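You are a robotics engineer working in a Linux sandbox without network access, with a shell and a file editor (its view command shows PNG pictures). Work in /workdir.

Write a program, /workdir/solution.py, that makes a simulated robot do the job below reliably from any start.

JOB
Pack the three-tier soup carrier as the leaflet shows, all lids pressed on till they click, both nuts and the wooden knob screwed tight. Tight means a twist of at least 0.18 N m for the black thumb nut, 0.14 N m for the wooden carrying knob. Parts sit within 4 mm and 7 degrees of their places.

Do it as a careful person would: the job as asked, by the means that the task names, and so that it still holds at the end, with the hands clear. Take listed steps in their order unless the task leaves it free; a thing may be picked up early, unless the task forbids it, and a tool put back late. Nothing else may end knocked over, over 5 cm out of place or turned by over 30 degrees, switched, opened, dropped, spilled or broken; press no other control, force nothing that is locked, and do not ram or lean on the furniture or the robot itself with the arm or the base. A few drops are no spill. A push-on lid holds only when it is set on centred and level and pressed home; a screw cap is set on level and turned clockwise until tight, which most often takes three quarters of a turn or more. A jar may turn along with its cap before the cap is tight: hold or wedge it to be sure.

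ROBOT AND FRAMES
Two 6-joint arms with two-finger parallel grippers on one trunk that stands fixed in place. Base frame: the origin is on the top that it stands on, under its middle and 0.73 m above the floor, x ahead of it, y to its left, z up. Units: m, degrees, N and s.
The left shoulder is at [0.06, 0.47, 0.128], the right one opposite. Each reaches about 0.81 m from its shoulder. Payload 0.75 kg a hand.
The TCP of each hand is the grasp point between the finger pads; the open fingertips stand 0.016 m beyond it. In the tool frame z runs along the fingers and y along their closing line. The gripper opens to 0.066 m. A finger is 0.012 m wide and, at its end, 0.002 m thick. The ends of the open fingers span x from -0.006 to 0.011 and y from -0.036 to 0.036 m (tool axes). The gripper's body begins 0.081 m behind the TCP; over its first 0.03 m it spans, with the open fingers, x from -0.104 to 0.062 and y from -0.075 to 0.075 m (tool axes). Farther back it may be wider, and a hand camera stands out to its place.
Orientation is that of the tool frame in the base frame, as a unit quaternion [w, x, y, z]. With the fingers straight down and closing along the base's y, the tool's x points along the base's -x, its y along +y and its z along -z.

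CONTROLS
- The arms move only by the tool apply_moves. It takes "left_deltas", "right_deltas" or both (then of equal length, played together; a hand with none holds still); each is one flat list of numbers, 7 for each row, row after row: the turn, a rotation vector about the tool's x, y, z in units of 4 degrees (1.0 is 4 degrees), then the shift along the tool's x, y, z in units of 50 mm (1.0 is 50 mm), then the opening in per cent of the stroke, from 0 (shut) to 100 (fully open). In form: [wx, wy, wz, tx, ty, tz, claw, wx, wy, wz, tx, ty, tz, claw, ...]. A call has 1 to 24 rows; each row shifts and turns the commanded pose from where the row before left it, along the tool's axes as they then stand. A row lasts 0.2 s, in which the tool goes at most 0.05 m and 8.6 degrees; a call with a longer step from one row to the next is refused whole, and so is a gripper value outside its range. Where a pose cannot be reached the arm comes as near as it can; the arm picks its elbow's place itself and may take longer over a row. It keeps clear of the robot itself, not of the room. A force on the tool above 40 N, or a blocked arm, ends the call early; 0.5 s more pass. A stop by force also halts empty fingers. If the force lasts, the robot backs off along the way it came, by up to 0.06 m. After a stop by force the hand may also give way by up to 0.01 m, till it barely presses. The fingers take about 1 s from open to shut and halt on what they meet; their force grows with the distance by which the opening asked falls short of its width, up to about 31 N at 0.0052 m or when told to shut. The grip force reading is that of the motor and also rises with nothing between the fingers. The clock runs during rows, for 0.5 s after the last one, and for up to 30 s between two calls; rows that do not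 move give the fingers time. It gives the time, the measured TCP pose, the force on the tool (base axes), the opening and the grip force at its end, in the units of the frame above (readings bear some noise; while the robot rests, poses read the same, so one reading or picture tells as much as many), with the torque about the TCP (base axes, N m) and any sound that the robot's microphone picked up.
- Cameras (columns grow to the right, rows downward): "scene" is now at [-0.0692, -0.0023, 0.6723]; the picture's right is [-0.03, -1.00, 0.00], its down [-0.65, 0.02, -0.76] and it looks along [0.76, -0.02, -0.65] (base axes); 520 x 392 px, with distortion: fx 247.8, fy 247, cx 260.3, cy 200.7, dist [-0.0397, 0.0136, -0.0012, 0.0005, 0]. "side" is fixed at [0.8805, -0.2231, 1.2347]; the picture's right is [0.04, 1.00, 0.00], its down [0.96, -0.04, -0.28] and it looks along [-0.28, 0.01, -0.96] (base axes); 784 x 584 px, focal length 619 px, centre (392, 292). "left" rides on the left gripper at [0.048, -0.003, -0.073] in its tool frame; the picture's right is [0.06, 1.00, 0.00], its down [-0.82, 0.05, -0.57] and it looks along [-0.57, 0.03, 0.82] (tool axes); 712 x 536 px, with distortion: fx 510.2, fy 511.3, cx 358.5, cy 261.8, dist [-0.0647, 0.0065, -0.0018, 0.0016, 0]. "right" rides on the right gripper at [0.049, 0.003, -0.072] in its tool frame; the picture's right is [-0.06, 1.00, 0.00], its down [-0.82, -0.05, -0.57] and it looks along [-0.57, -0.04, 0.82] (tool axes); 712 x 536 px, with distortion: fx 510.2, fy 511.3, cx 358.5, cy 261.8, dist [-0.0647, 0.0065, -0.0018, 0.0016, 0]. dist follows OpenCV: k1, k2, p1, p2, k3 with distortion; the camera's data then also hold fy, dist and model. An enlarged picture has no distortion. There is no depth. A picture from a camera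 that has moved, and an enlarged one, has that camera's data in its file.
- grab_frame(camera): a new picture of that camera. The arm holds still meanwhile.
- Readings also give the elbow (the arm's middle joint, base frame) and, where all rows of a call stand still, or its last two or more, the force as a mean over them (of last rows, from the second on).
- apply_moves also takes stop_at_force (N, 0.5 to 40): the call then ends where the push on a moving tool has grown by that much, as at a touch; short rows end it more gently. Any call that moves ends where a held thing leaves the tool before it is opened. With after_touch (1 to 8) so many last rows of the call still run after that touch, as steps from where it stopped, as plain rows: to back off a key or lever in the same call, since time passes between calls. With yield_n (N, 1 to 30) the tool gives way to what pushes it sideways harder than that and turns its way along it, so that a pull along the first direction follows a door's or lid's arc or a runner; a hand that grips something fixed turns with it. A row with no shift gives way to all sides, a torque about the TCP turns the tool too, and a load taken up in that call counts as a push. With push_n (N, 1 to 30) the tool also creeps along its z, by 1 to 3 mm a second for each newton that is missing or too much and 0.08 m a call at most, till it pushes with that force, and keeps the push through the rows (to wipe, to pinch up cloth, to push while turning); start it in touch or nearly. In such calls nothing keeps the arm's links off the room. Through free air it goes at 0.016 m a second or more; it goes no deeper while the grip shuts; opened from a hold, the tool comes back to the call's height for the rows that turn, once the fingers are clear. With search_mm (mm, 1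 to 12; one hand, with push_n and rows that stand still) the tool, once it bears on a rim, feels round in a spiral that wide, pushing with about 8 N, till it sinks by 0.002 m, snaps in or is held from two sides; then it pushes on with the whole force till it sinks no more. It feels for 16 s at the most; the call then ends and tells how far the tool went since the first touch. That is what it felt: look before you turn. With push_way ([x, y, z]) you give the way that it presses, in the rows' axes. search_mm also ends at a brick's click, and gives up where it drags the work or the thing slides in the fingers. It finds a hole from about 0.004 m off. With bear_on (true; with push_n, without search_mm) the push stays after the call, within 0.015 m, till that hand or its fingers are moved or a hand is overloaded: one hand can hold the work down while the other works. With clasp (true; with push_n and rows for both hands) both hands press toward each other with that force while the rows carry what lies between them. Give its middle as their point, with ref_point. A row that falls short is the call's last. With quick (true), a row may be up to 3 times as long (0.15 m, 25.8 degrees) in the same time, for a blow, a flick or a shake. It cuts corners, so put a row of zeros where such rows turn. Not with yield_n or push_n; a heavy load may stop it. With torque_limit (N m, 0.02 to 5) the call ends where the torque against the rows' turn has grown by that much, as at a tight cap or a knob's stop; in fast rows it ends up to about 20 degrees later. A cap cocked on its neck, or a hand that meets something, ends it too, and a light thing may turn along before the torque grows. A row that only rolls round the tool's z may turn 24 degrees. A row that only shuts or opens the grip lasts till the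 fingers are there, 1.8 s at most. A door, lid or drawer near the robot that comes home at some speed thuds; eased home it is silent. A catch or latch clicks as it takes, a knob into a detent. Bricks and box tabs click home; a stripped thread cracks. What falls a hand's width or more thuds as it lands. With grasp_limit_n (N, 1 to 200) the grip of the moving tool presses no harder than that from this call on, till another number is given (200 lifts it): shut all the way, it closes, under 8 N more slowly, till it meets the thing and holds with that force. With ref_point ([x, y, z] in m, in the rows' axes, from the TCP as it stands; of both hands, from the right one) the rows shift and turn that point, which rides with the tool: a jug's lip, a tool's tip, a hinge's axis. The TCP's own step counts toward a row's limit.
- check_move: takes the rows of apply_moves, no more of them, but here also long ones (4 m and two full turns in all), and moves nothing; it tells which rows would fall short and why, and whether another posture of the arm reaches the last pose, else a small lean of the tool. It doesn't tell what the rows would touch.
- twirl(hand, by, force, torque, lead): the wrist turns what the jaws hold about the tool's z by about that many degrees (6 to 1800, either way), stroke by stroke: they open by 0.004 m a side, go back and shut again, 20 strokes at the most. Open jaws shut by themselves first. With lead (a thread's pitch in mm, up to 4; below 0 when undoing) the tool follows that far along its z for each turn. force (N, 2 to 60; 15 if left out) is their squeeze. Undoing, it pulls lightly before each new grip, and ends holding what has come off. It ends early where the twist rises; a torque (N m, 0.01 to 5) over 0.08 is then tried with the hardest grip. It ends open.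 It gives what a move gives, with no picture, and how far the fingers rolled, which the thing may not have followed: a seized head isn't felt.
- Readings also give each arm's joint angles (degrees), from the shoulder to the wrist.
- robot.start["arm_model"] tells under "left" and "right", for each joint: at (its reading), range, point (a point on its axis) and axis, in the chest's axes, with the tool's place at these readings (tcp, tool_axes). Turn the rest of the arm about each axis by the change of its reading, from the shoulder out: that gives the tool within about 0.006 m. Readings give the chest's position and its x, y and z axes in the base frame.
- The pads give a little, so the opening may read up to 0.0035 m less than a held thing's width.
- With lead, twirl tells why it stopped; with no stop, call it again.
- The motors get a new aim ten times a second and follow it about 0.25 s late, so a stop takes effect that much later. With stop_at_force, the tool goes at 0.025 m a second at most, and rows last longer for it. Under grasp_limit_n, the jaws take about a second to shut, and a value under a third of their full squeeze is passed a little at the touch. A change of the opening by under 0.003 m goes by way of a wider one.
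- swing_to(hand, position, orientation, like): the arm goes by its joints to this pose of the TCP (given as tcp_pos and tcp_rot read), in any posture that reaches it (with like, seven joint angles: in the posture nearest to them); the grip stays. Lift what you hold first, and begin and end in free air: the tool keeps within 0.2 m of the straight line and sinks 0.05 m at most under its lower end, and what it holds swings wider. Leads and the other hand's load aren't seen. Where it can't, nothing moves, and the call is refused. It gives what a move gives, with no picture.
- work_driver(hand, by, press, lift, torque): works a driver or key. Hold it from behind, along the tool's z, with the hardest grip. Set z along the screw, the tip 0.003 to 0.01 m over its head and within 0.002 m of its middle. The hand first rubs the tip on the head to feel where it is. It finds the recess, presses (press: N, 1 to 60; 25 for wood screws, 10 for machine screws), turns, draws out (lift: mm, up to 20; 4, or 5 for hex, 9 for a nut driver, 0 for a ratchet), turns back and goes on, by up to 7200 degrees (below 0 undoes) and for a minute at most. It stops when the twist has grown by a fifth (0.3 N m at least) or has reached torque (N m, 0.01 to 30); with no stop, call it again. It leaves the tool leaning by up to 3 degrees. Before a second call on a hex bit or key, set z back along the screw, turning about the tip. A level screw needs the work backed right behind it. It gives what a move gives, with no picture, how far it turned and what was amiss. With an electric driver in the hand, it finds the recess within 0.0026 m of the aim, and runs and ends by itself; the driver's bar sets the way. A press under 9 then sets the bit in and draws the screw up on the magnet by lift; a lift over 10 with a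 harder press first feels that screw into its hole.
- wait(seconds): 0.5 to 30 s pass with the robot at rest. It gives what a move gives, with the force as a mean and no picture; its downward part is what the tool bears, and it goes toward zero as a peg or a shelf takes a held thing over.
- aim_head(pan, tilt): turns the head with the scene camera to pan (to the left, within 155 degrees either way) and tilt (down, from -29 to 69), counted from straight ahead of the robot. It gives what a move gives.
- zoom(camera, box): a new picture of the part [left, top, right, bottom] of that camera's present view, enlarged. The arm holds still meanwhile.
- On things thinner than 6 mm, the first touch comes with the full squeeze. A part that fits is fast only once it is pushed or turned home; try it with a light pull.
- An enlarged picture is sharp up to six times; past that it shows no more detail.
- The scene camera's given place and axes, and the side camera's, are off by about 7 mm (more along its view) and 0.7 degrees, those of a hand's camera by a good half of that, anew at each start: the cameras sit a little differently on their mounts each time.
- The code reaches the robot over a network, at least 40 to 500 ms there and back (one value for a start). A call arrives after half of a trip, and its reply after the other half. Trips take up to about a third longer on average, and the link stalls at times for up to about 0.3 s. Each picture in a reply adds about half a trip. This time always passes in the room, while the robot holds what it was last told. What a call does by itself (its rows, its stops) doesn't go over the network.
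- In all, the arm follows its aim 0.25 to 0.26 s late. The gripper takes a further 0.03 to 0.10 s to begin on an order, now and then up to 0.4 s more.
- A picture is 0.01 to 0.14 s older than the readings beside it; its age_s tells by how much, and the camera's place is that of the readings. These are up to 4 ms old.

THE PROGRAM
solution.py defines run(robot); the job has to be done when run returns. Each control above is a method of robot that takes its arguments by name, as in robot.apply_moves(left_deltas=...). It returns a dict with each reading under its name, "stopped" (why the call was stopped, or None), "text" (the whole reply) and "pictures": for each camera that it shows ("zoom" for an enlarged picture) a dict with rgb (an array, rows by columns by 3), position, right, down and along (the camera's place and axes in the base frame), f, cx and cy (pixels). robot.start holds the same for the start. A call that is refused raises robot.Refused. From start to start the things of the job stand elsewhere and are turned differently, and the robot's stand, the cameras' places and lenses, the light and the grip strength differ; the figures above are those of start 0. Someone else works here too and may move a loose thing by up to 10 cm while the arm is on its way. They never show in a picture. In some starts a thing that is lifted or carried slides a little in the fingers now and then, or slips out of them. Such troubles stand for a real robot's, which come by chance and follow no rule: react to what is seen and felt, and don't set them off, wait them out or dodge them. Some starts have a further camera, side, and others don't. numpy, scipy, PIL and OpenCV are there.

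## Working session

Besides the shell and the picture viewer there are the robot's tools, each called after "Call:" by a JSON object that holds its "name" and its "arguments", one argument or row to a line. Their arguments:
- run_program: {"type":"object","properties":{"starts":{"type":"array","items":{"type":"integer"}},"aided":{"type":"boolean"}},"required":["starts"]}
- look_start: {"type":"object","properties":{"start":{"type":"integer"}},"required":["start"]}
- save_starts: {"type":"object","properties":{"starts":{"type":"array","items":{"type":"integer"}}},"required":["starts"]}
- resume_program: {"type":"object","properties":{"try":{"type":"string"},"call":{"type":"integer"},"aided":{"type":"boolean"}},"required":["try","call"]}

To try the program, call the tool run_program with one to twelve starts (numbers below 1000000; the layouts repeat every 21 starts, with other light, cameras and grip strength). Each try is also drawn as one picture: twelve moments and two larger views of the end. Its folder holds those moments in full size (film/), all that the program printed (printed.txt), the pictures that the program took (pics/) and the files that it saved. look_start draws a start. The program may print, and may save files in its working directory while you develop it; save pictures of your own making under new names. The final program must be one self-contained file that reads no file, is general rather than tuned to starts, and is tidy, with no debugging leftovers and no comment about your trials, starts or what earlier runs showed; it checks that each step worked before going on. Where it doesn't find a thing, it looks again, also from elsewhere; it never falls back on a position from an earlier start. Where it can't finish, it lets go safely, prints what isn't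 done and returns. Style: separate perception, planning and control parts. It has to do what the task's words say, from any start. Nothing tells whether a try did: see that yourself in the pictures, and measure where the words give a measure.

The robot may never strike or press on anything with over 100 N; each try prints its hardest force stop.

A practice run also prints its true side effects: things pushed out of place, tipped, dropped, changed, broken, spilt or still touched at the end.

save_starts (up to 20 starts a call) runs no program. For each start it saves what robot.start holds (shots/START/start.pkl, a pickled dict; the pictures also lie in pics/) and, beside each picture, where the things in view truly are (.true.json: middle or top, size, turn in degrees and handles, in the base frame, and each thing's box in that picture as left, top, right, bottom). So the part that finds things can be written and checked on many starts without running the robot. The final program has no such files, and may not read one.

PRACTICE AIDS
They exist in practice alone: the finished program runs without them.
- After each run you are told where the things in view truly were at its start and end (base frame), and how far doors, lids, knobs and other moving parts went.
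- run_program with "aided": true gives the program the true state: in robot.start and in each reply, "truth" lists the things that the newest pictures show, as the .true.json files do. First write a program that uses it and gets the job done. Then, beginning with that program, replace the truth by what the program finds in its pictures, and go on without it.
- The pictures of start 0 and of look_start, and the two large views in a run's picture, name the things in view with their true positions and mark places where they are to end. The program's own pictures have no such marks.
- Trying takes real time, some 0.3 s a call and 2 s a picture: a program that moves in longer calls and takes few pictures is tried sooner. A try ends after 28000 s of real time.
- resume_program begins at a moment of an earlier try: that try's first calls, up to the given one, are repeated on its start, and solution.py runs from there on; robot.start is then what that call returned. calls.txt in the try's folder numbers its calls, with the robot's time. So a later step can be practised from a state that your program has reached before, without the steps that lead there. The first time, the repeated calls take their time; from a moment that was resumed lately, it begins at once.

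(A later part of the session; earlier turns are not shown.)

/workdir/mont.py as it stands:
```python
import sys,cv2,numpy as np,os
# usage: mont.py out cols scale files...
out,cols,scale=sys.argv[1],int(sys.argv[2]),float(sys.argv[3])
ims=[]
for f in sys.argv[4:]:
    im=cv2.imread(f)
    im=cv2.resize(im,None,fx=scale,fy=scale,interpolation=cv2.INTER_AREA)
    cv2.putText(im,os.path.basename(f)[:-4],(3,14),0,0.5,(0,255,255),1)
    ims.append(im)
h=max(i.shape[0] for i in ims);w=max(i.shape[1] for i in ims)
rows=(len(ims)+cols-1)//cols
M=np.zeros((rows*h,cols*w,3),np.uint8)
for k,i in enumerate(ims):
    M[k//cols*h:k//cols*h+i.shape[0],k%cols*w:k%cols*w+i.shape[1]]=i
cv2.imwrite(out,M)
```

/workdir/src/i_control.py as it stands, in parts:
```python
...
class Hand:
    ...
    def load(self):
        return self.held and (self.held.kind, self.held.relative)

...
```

```bash
cd /workdir
./lg 028 15 | sed -n '/^128 /,/^146 /p' | cut -c1-150; head -c 600 runs/028_start17/printed.txt | tail -c 10; python3 - <<'EOF'
import pickle,numpy as np
f=open('/workdir/runs/028_start17/servo.pkl','rb')
while 1:
    try:o=pickle.load(f)
    except EOFError:break
    print(o['n'],o['side'],np.degrees(o['q0']).round(),np.degrees(o['q']).round())
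EOF
cat runs/028_start17/pics/*right*.json | head -c 300; python3 mont.py /tmp/m.png 3 0.6 runs/028_start15/ov/{129,139,147}.jpg runs/028_start17/film/$(ls runs/028_start17/film | head -1) runs/028_start18/ov/{132,133}.jpg
```

```text
of reach

8 left [-49.   1.  74.  -0. 106. -49.] [-49.   1.  73.  -0. 107. -49.]
9 left [-49.   1.  73.  -0. 107. -49.] [ -4. -15. 101. -12.  90.  72.]
{"position": [0.303, -0.0396, 0.2937], "right": [0.0558, 0.9983, -0.0154], "down": [0.8223, -0.0372, 0.5678], "along": [0.5663, -0.0444, -0.8231], "f": 510.2, "cx": 358.5, "cy": 261.8, "fy": 511.3, "dist": [-0.0647, 0.0065, -0.0018, 0.0016, 0], "model": "radial", "age_s": 0.075}{"position": [0.303, [ WARN:0@0.016] global loadsave.cpp:275 findDecoder imread_('runs/028_start15/ov/147.jpg'): can't open/read file: check file path/integrity
Traceback (most recent call last):
  File "/workdir/mont.py", line 7, in <module>
    im=cv2.resize(im,None,fx=scale,fy=scale,interpolation=cv2.INTER_AREA)
cv2.error: OpenCV(4.12.0) /io/opencv/modules/imgproc/src/resize.cpp:4208: error: (-215:Assertion failed) !ssize.empty() in function 'resize'
```

View /tmp/m.png

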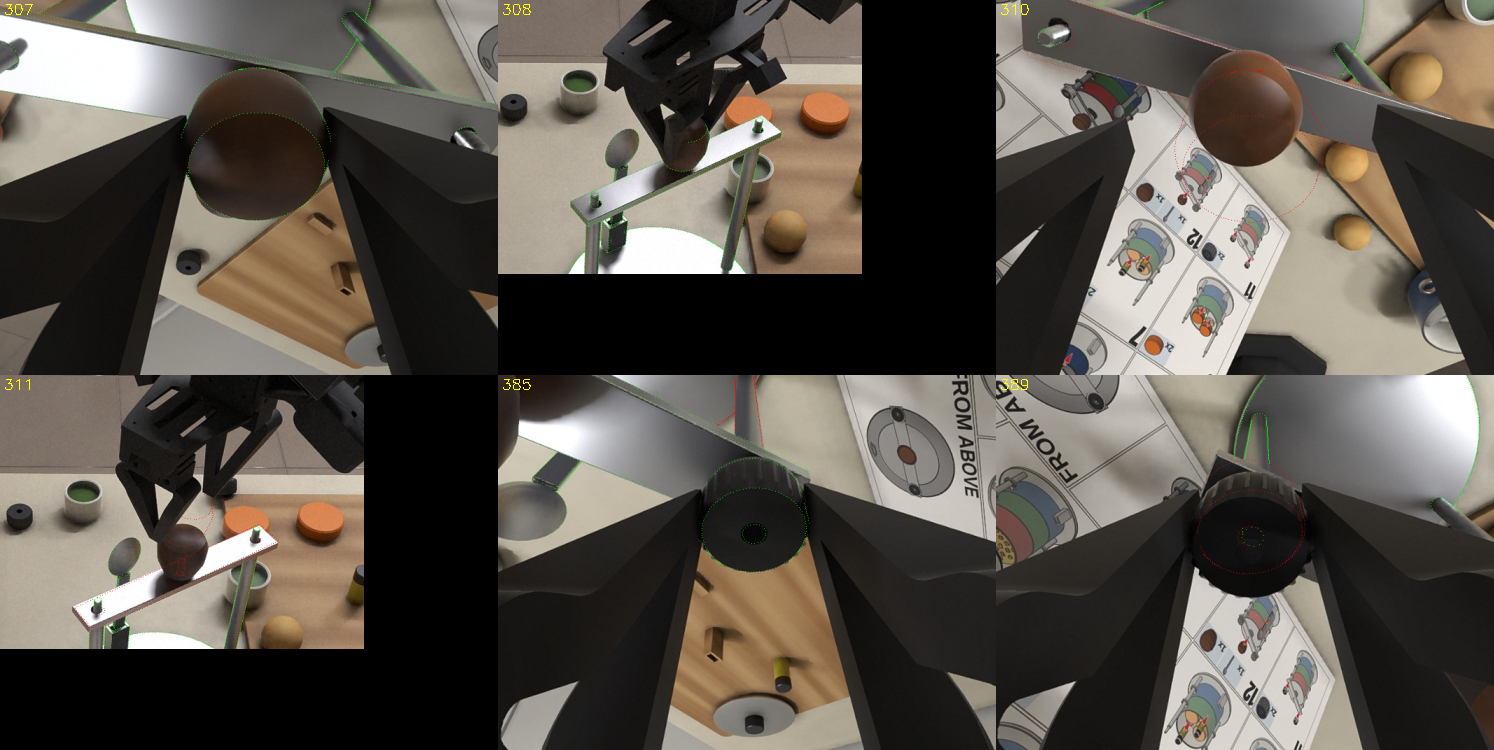

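```bash
cd /workdir && rm /tmp/m.png; ./lg 028 15 | awk '$1>=125 && $1<=146' | cut -c1-150; grep -h "joint" runs/028_start17/printed.txt | head; python3 mont.py /tmp/m.png 3 0.6 runs/028_start15/ov/{129,139}.jpg runs/028_start18/ov/132.jpg
```

```text
125 258s     settle 1 [1.1 -1.0 1.6] -> [0.7 -1.1 1.1]
127 261s     fingers [22.9]
129 264s     see left yoke ok q0.72 v0.65 s1.7 [-1.9 -1.5 -0.9 -1.2 -0.7 0.5] +0
130 264s     see scene yoke ok q0.65 v0.30 s2.1 [2.9 0.5 -1.8 0.0 0.2 0.0] +2
131 264s     see right yoke ok q0.55 v0.70 s4.7 [0.3 -0.6 -0.5 1.5 0.6 -0.1] +3
132 268s TEXT apply_moves ['stopped in row 10 (left hand): the held thing left the tool; the commanded pose is now the measured one']
132 268s UNABLE stopped in row 10 (left hand): the held thing left the tool; the commanded pose is now the measured one ['bring_over', 'travel', 'foll
137 275s MOVE yoke left pitch 30 at [24.3 -0.0 16.0] cost 0.2/2.5 [395.2 101.2 19.0] tilt 2 -> [374.6 -88.0 170.1] SEAT
139 282s     see left yoke ok q0.86 v0.76 s2.0 [1.5 0.4 -1.3 -0.8 0.1 -0.0] +2
143 290s     settle 1 [-1.5 1.0 -0.5] -> [-0.1 -0.5 -0.4]
144 291s     fingers [29.8]
145 293s UNABLE the fingers missed the yoke ['f', 'fill', 'f', 'take']
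146 295s MOVE yoke left pitch 30 at [24.3 -0.0 16.0] cost 0.3/2.5 [396.0 101.5 18.3] tilt 1 -> [374.6 -88.0 170.1] SEAT
```

View /tmp/m.png

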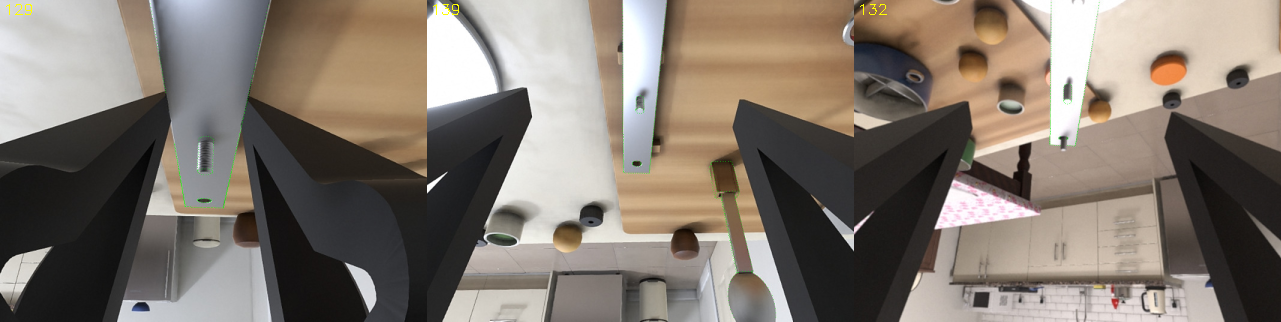

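```bash
cd /workdir && ./lg 028 15 | awk '$1>=213 && $1<=250 || $1>=338 && $1<=342 || $1>=433 && $1<=443' | grep "see" | cut -c1-100 | head -30; ls runs/028_start15/pics | sed -n '100,104p'; cat dev/dims2.py | head -40; cat dev/off3.py
```

```text
216 408s     see right nut ok q0.61 v1.00 s2.3 [-1.0 -0.5 1.2 -0.4 1.0 0.0] +1
220 414s     see right nut ok q0.65 v0.84 s2.0 [-0.8 -0.5 1.0 -0.4 0.7 0.0] +0
225 421s     see right nut ok q0.64 v0.85 s1.3 [-1.9 -1.2 1.0 -0.5 0.5 0.0] +0
228 429s     see right nut ok q0.62 v0.81 s1.8 [0.3 -0.6 -1.8 0.1 -0.0 0.0] +2
233 438s     see right nut ok q0.60 v1.00 s1.9 [-0.5 1.1 1.5 -2.2 -0.3 0.2] +4
234 438s     see scene nut ok q0.74 v1.00 s1.8 [-0.3 -0.3 1.3 1.1 1.0 -0.4] +4
235 438s     see left nut ok q0.63 v1.00 s2.2 [-0.8 3.9 1.7 1.7 0.4 -0.1] +5
237 444s     see right nut ok q0.57 v1.00 s1.5 [0.3 0.0 -1.2 -0.8 0.4 0.2] +3 pot q0.65 v1.00 s6
240 448s     see right nut ok q0.52 v1.00 s1.0 [-0.1 0.1 -0.5 -0.2 0.4 0.0] +3
245 455s     see right nut ok q0.65 v0.79 s0.4 [0.2 -0.2 -0.4 -0.8 0.3 0.0] +2
247 461s     see right nut ok q0.66 v0.79 s0.4 [0.2 0.3 -0.4 0.3 -0.1 0.0] +1
248 461s     see scene nut ok q0.89 v0.20 s1.0 [0.4 -0.5 -0.2 -0.0 -0.1 -0.0] +2
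249 461s     see left nut BAD q0.43 v0.68 s2.6 [-0.6 14.1 3.5 -0.9 0.0 0.3] +2
340 611s     see right nut ok q0.58 v1.00 s3.1 [-0.2 0.3 5.0 -1.8 0.4 0.2] +0 yoke q0.43 v0.32 s4
341 611s     see scene nut ok q0.71 v0.48 s3.3 [-1.3 -1.4 3.5 0.9 0.6 -1.2] +0 frame q0.60 v0.66 s11
342 611s     see left nut ok q0.58 v1.00 s2.9 [-0.9 4.1 2.1 1.5 -0.0 -0.2] +0 frame q0.54 v0.89 s9 y
433 749s     see right nut BAD q0.19 v0.77 s1.4 [-0.6 0.2 1.5 -1.3 -1.7 0.3] +0 frame q0.09 v0.38 s2
434 749s     see scene nut ok q0.51 v0.62 s3.8 [-2.7 -1.6 7.0 3.3 1.0 -0.8] +0 frame q0.25 v0.64 s4 
435 749s     see left nut BAD q0.32 v0.58 s2.9 [2.0 1.8 -2.1 -0.5 0.6 0.3] +0 frame q0.23 v0.90 s4 y
441 763s     see right nut ok q0.55 v0.98 s3.7 [4.3 -3.1 3.6 -3.0 0.0 -1.3] +0
442 763s     see scene nut ok q0.74 v1.00 s2.8 [-0.6 -1.3 2.8 1.0 1.0 -1.4] +0 frame q0.26 v0.65 s4 
443 763s     see left nut ok q0.51 v1.00 s2.5 [-0.3 -0.4 0.3 1.8 0.3 0.1] +0 frame q0.22 v0.89 s4 yo
139_left.png
142_right.json
142_right.png
146_left.json
146_left.png
from anchor import *
from collections import defaultdict
def collect(R,W,v,things):
    p=v.whole(1)
    for t in things:
        P,px,n,_=p.outline(t.kind.shape,t.pose,W.solids(t),4)
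        if len(P)<5: continue
        o,w=p.peaks(px,n,3);b=np.argmax(w*np.exp(-o**2/4),1);o,w=o[np.arange(len(o)),b],w[np.arange(len(o)),b]
        pull=np.c_[n*p.f,-np.sum(n*(px-p.centre),1)]@p.pose[:3,:3].T/p.depth(P)[:,None]@t.pose[:3,:3]*MM;L=apply(inverse(t.pose),P)
        S=t.kind.shape.solids;si=np.argmin([abs(x.distance(L)) for x in S],0)
        for l,g,oo,ww,i in zip(L,pull,o,w,si):
            x=S[i]
            if isinstance(x,Lathe):
                l=l-x.at;d=norm(x.profile-[norm(l[:2]),l[2]]);j=d.argmin()
                key=(t.name,tuple(abs(x.at[:2]/MM).round().astype(int).tolist()),tuple((x.profile[j]/MM).round(1).tolist()),'side'*int(d[j]>1e-5));R[key].append([g[:2]@unit(l[:2]),g[2],0,oo,ww])
            else:
                c=(x.low+x.high)/2;on=abs(abs(l-c)-(x.high-c))<1e-5
                R[t.name,i,tuple(((x.high-c)/MM).round(1).tolist()),'top' if l[2]>c[2] else 'low'].append([*(g*np.sign(l-c)*on),oo,ww])
    v.scaled={}
def report(R,least=150):
    for k,a in sorted(R.items(),key=str):
        a=np.array(a);x=np.zeros(3)
        if len(a)<least: continue
        for i in range(10): w=a[:,4]*np.exp(-(a[:,3]-a[:,:3]@x)**2/1.5);x=np.linalg.solve(a[:,:3].T*w@a[:,:3]+np.eye(3)*(5+w.sum()*.01),a[:,:3].T*w@a[:,3])
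        print(*k,len(a),f'w{w.mean():.2f}',x[:2+isinstance(k[1],int)].round(2).tolist())
if __name__=='__main__':
  R=defaultdict(list)
  for s in(1,2,3,7,8,10,11,13):
    W,H,V,A=restored(s);W.refine(A)
    P=list(anchor(W,s));a=np.array([u.middle for u,c in P]);b=np.array([c for u,c in P]);a[:,2]=b[:,2]=0
    Q=Rotation.align_vectors(a-a.mean(0),b-b.mean(0))[0];b=Q.apply(b-b.mean(0))+a.mean(0)
    W.refine([])
    for (u,_),c in zip(P,b): W.filter.measure(u.slopes(W.filter.size)[:2],(c-u.middle)[:2],np.full(2,.0003))
    for v in A: W.observe(v,W.known())
    for v in V:
        F=W.observe(v,W.known());collect(R,W,v,[t for t in F if F[t].good and (W.stands_flat(t.kind,t.pose) or t.kind in(YOKE,SPOON))])
  report(R)
from crop import *
def survey(s):
    W,H,V=load(s);T=[time.time()];A=H[1:]+V
    W.sketch(H[0],H[1:]);m0=[t.name for t in W.things if not t.found];T+=[time.time()]
    for f in(W.calibrate,W.review,W.complete): f(A);T+=[time.time()]
    print(s,'times',np.diff(T),m0,'missing',[t.name for t in W.things if not t.found],[f'{t.name} {t.score:.2f}' for t in W.known() if t.score<.52 and t.kind not in(BOARD,LEAFLET)])
    for v in A: W.enter(v)
    return W,H,V
NAMES={'carrier frame':FRAME,'blue tin':BLUE_TIN,'green tin':GREEN_TIN,'red soup tin':RED_TIN,'carrier yoke':YOKE,'carrier spoon':SPOON,'chutney lid':POT_LID,'chutney pot':POT,'mini roll':ROLL,'oil phial':PHIAL}
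def compare(W,T):
    P=[]
    for t in T:
        c=[u for u in W.of(NAMES[t['name']]) if u.found]
        if c: u=min(c,key=lambda u:norm(u.middle-t['centre']));P.append((u,t))
    a=np.array([u.middle for u,t in P]);b=np.array([t['centre'] for u,t in P]);ok=norm(a-b)<.025
    R=Rotation.align_vectors(b[ok]-b[ok].mean(0),a[ok]-a[ok].mean(0))[0];e=R.apply(a-a[ok].mean(0))+b[ok].mean(0)-b
    print('  scale%',round(100*np.sum(e[ok]*(b[ok]-b[ok].mean(0)))/np.sum((b[ok]-b[ok].mean(0))**2),2),(a-b)[ok].mean(0)*1e3,'rms',np.sqrt((e[ok]**2).mean(0))*1e3,[f"{u.name} {d*1e3} {tilt_of(u.pose)/DEG:.0f}/{t['tilt']}" for (u,t),d in zip(P,e) if norm(d)>.002 or abs(tilt_of(u.pose)/DEG-t['tilt'])>3])
if __name__=='__main__':
    for s in map(int,sys.argv[1:]):
        W,H,V=survey(s);compare(W,truth(s))
        for v in H+V: v.scaled={}
        pickle.dump([t.relative for t in W.things]+[[v.pose for v in H+V]]+[{h:W.cameras[h].relative for h in SIDES}],open(f'/tmp/sv{s}.pkl','wb'))
```

```bash
cd /workdir && wc -l src/*.py dev/*.py && cat solution.py | head -30 && free -m
```

```text
   317 src/a_geometry.py
   108 src/b_kinematics.py
   111 src/c_parts.py
   324 src/d_vision.py
   184 src/e_belief.py
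   264 src/f_world.py
   164 src/g_paths.py
   378 src/h_grips.py
   197 src/i_control.py
   148 src/j_looking.py
   257 src/k_skills.py
    92 src/l_job.py
    30 dev/anchor.py
    39 dev/arm0.py
    91 dev/bun.py
    16 dev/cal1.py
    30 dev/cal2.py
    24 dev/cal3.py
    21 dev/colours.py
    29 dev/crop.py
    36 dev/dims.py
    37 dev/dims2.py
    11 dev/ed.py
    34 dev/exp_servo.py
    34 dev/exp_survey.py
    37 dev/fake.py
    17 dev/feas.py
    20 dev/fing.py
    25 dev/fing2.py
    14 dev/fing3.py
    31 dev/fing4.py
    88 dev/harness.py
    26 dev/hough.py
    77 dev/k0.py
    20 dev/kick.py
    46 dev/off.py
    24 dev/off2.py
    22 dev/off3.py
    15 dev/ortho.py
     5 dev/ov.py
    24 dev/shp.py
    14 dev/srv.py
     8 dev/st.py
    24 dev/stair.py
    17 dev/stn.py
    12 dev/stn2.py
     9 dev/stn3.py
    21 dev/sw.py
    18 dev/sw2.py
    21 dev/sw3.py
     6 dev/tr.py
    12 dev/tri.py
    87 dev/vis.py
  3716 total
import sys;sys.path.insert(0,'/workdir/dev')
from harness import *
class Done(Exception): pass
def exp(j):
    w=j.worker;W=j.world;F=j.frame
    def tryit(f,*a):
        try: return f(*a)
        except Unable: w.recover()
    yoke=Seat(YOKE,F,(0,0,170),17,1.3)
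    j.persist(j.fill,yoke);yoke.part.seated=True;mark(j,'yoke')
    tryit(j.persist,j.fill,Seat(NUT,F,(ROD_X,0,174.2),13,1.2));mark(j,'nut')
    tryit(j.persist,j.fill,Seat(KNOB, yoke.part, (0, 0, 4.2), 13, 1.2))
def m2(j,name):
    mark(j,name)
    if name=='carried': exp(j);raise Done
Job.mark=m2
def run(robot):
    main(robot,exp)
               total        used        free      shared  buff/cache   available
Mem:            3984         270        3779          13         117        3714
Swap:              0           0           0
```

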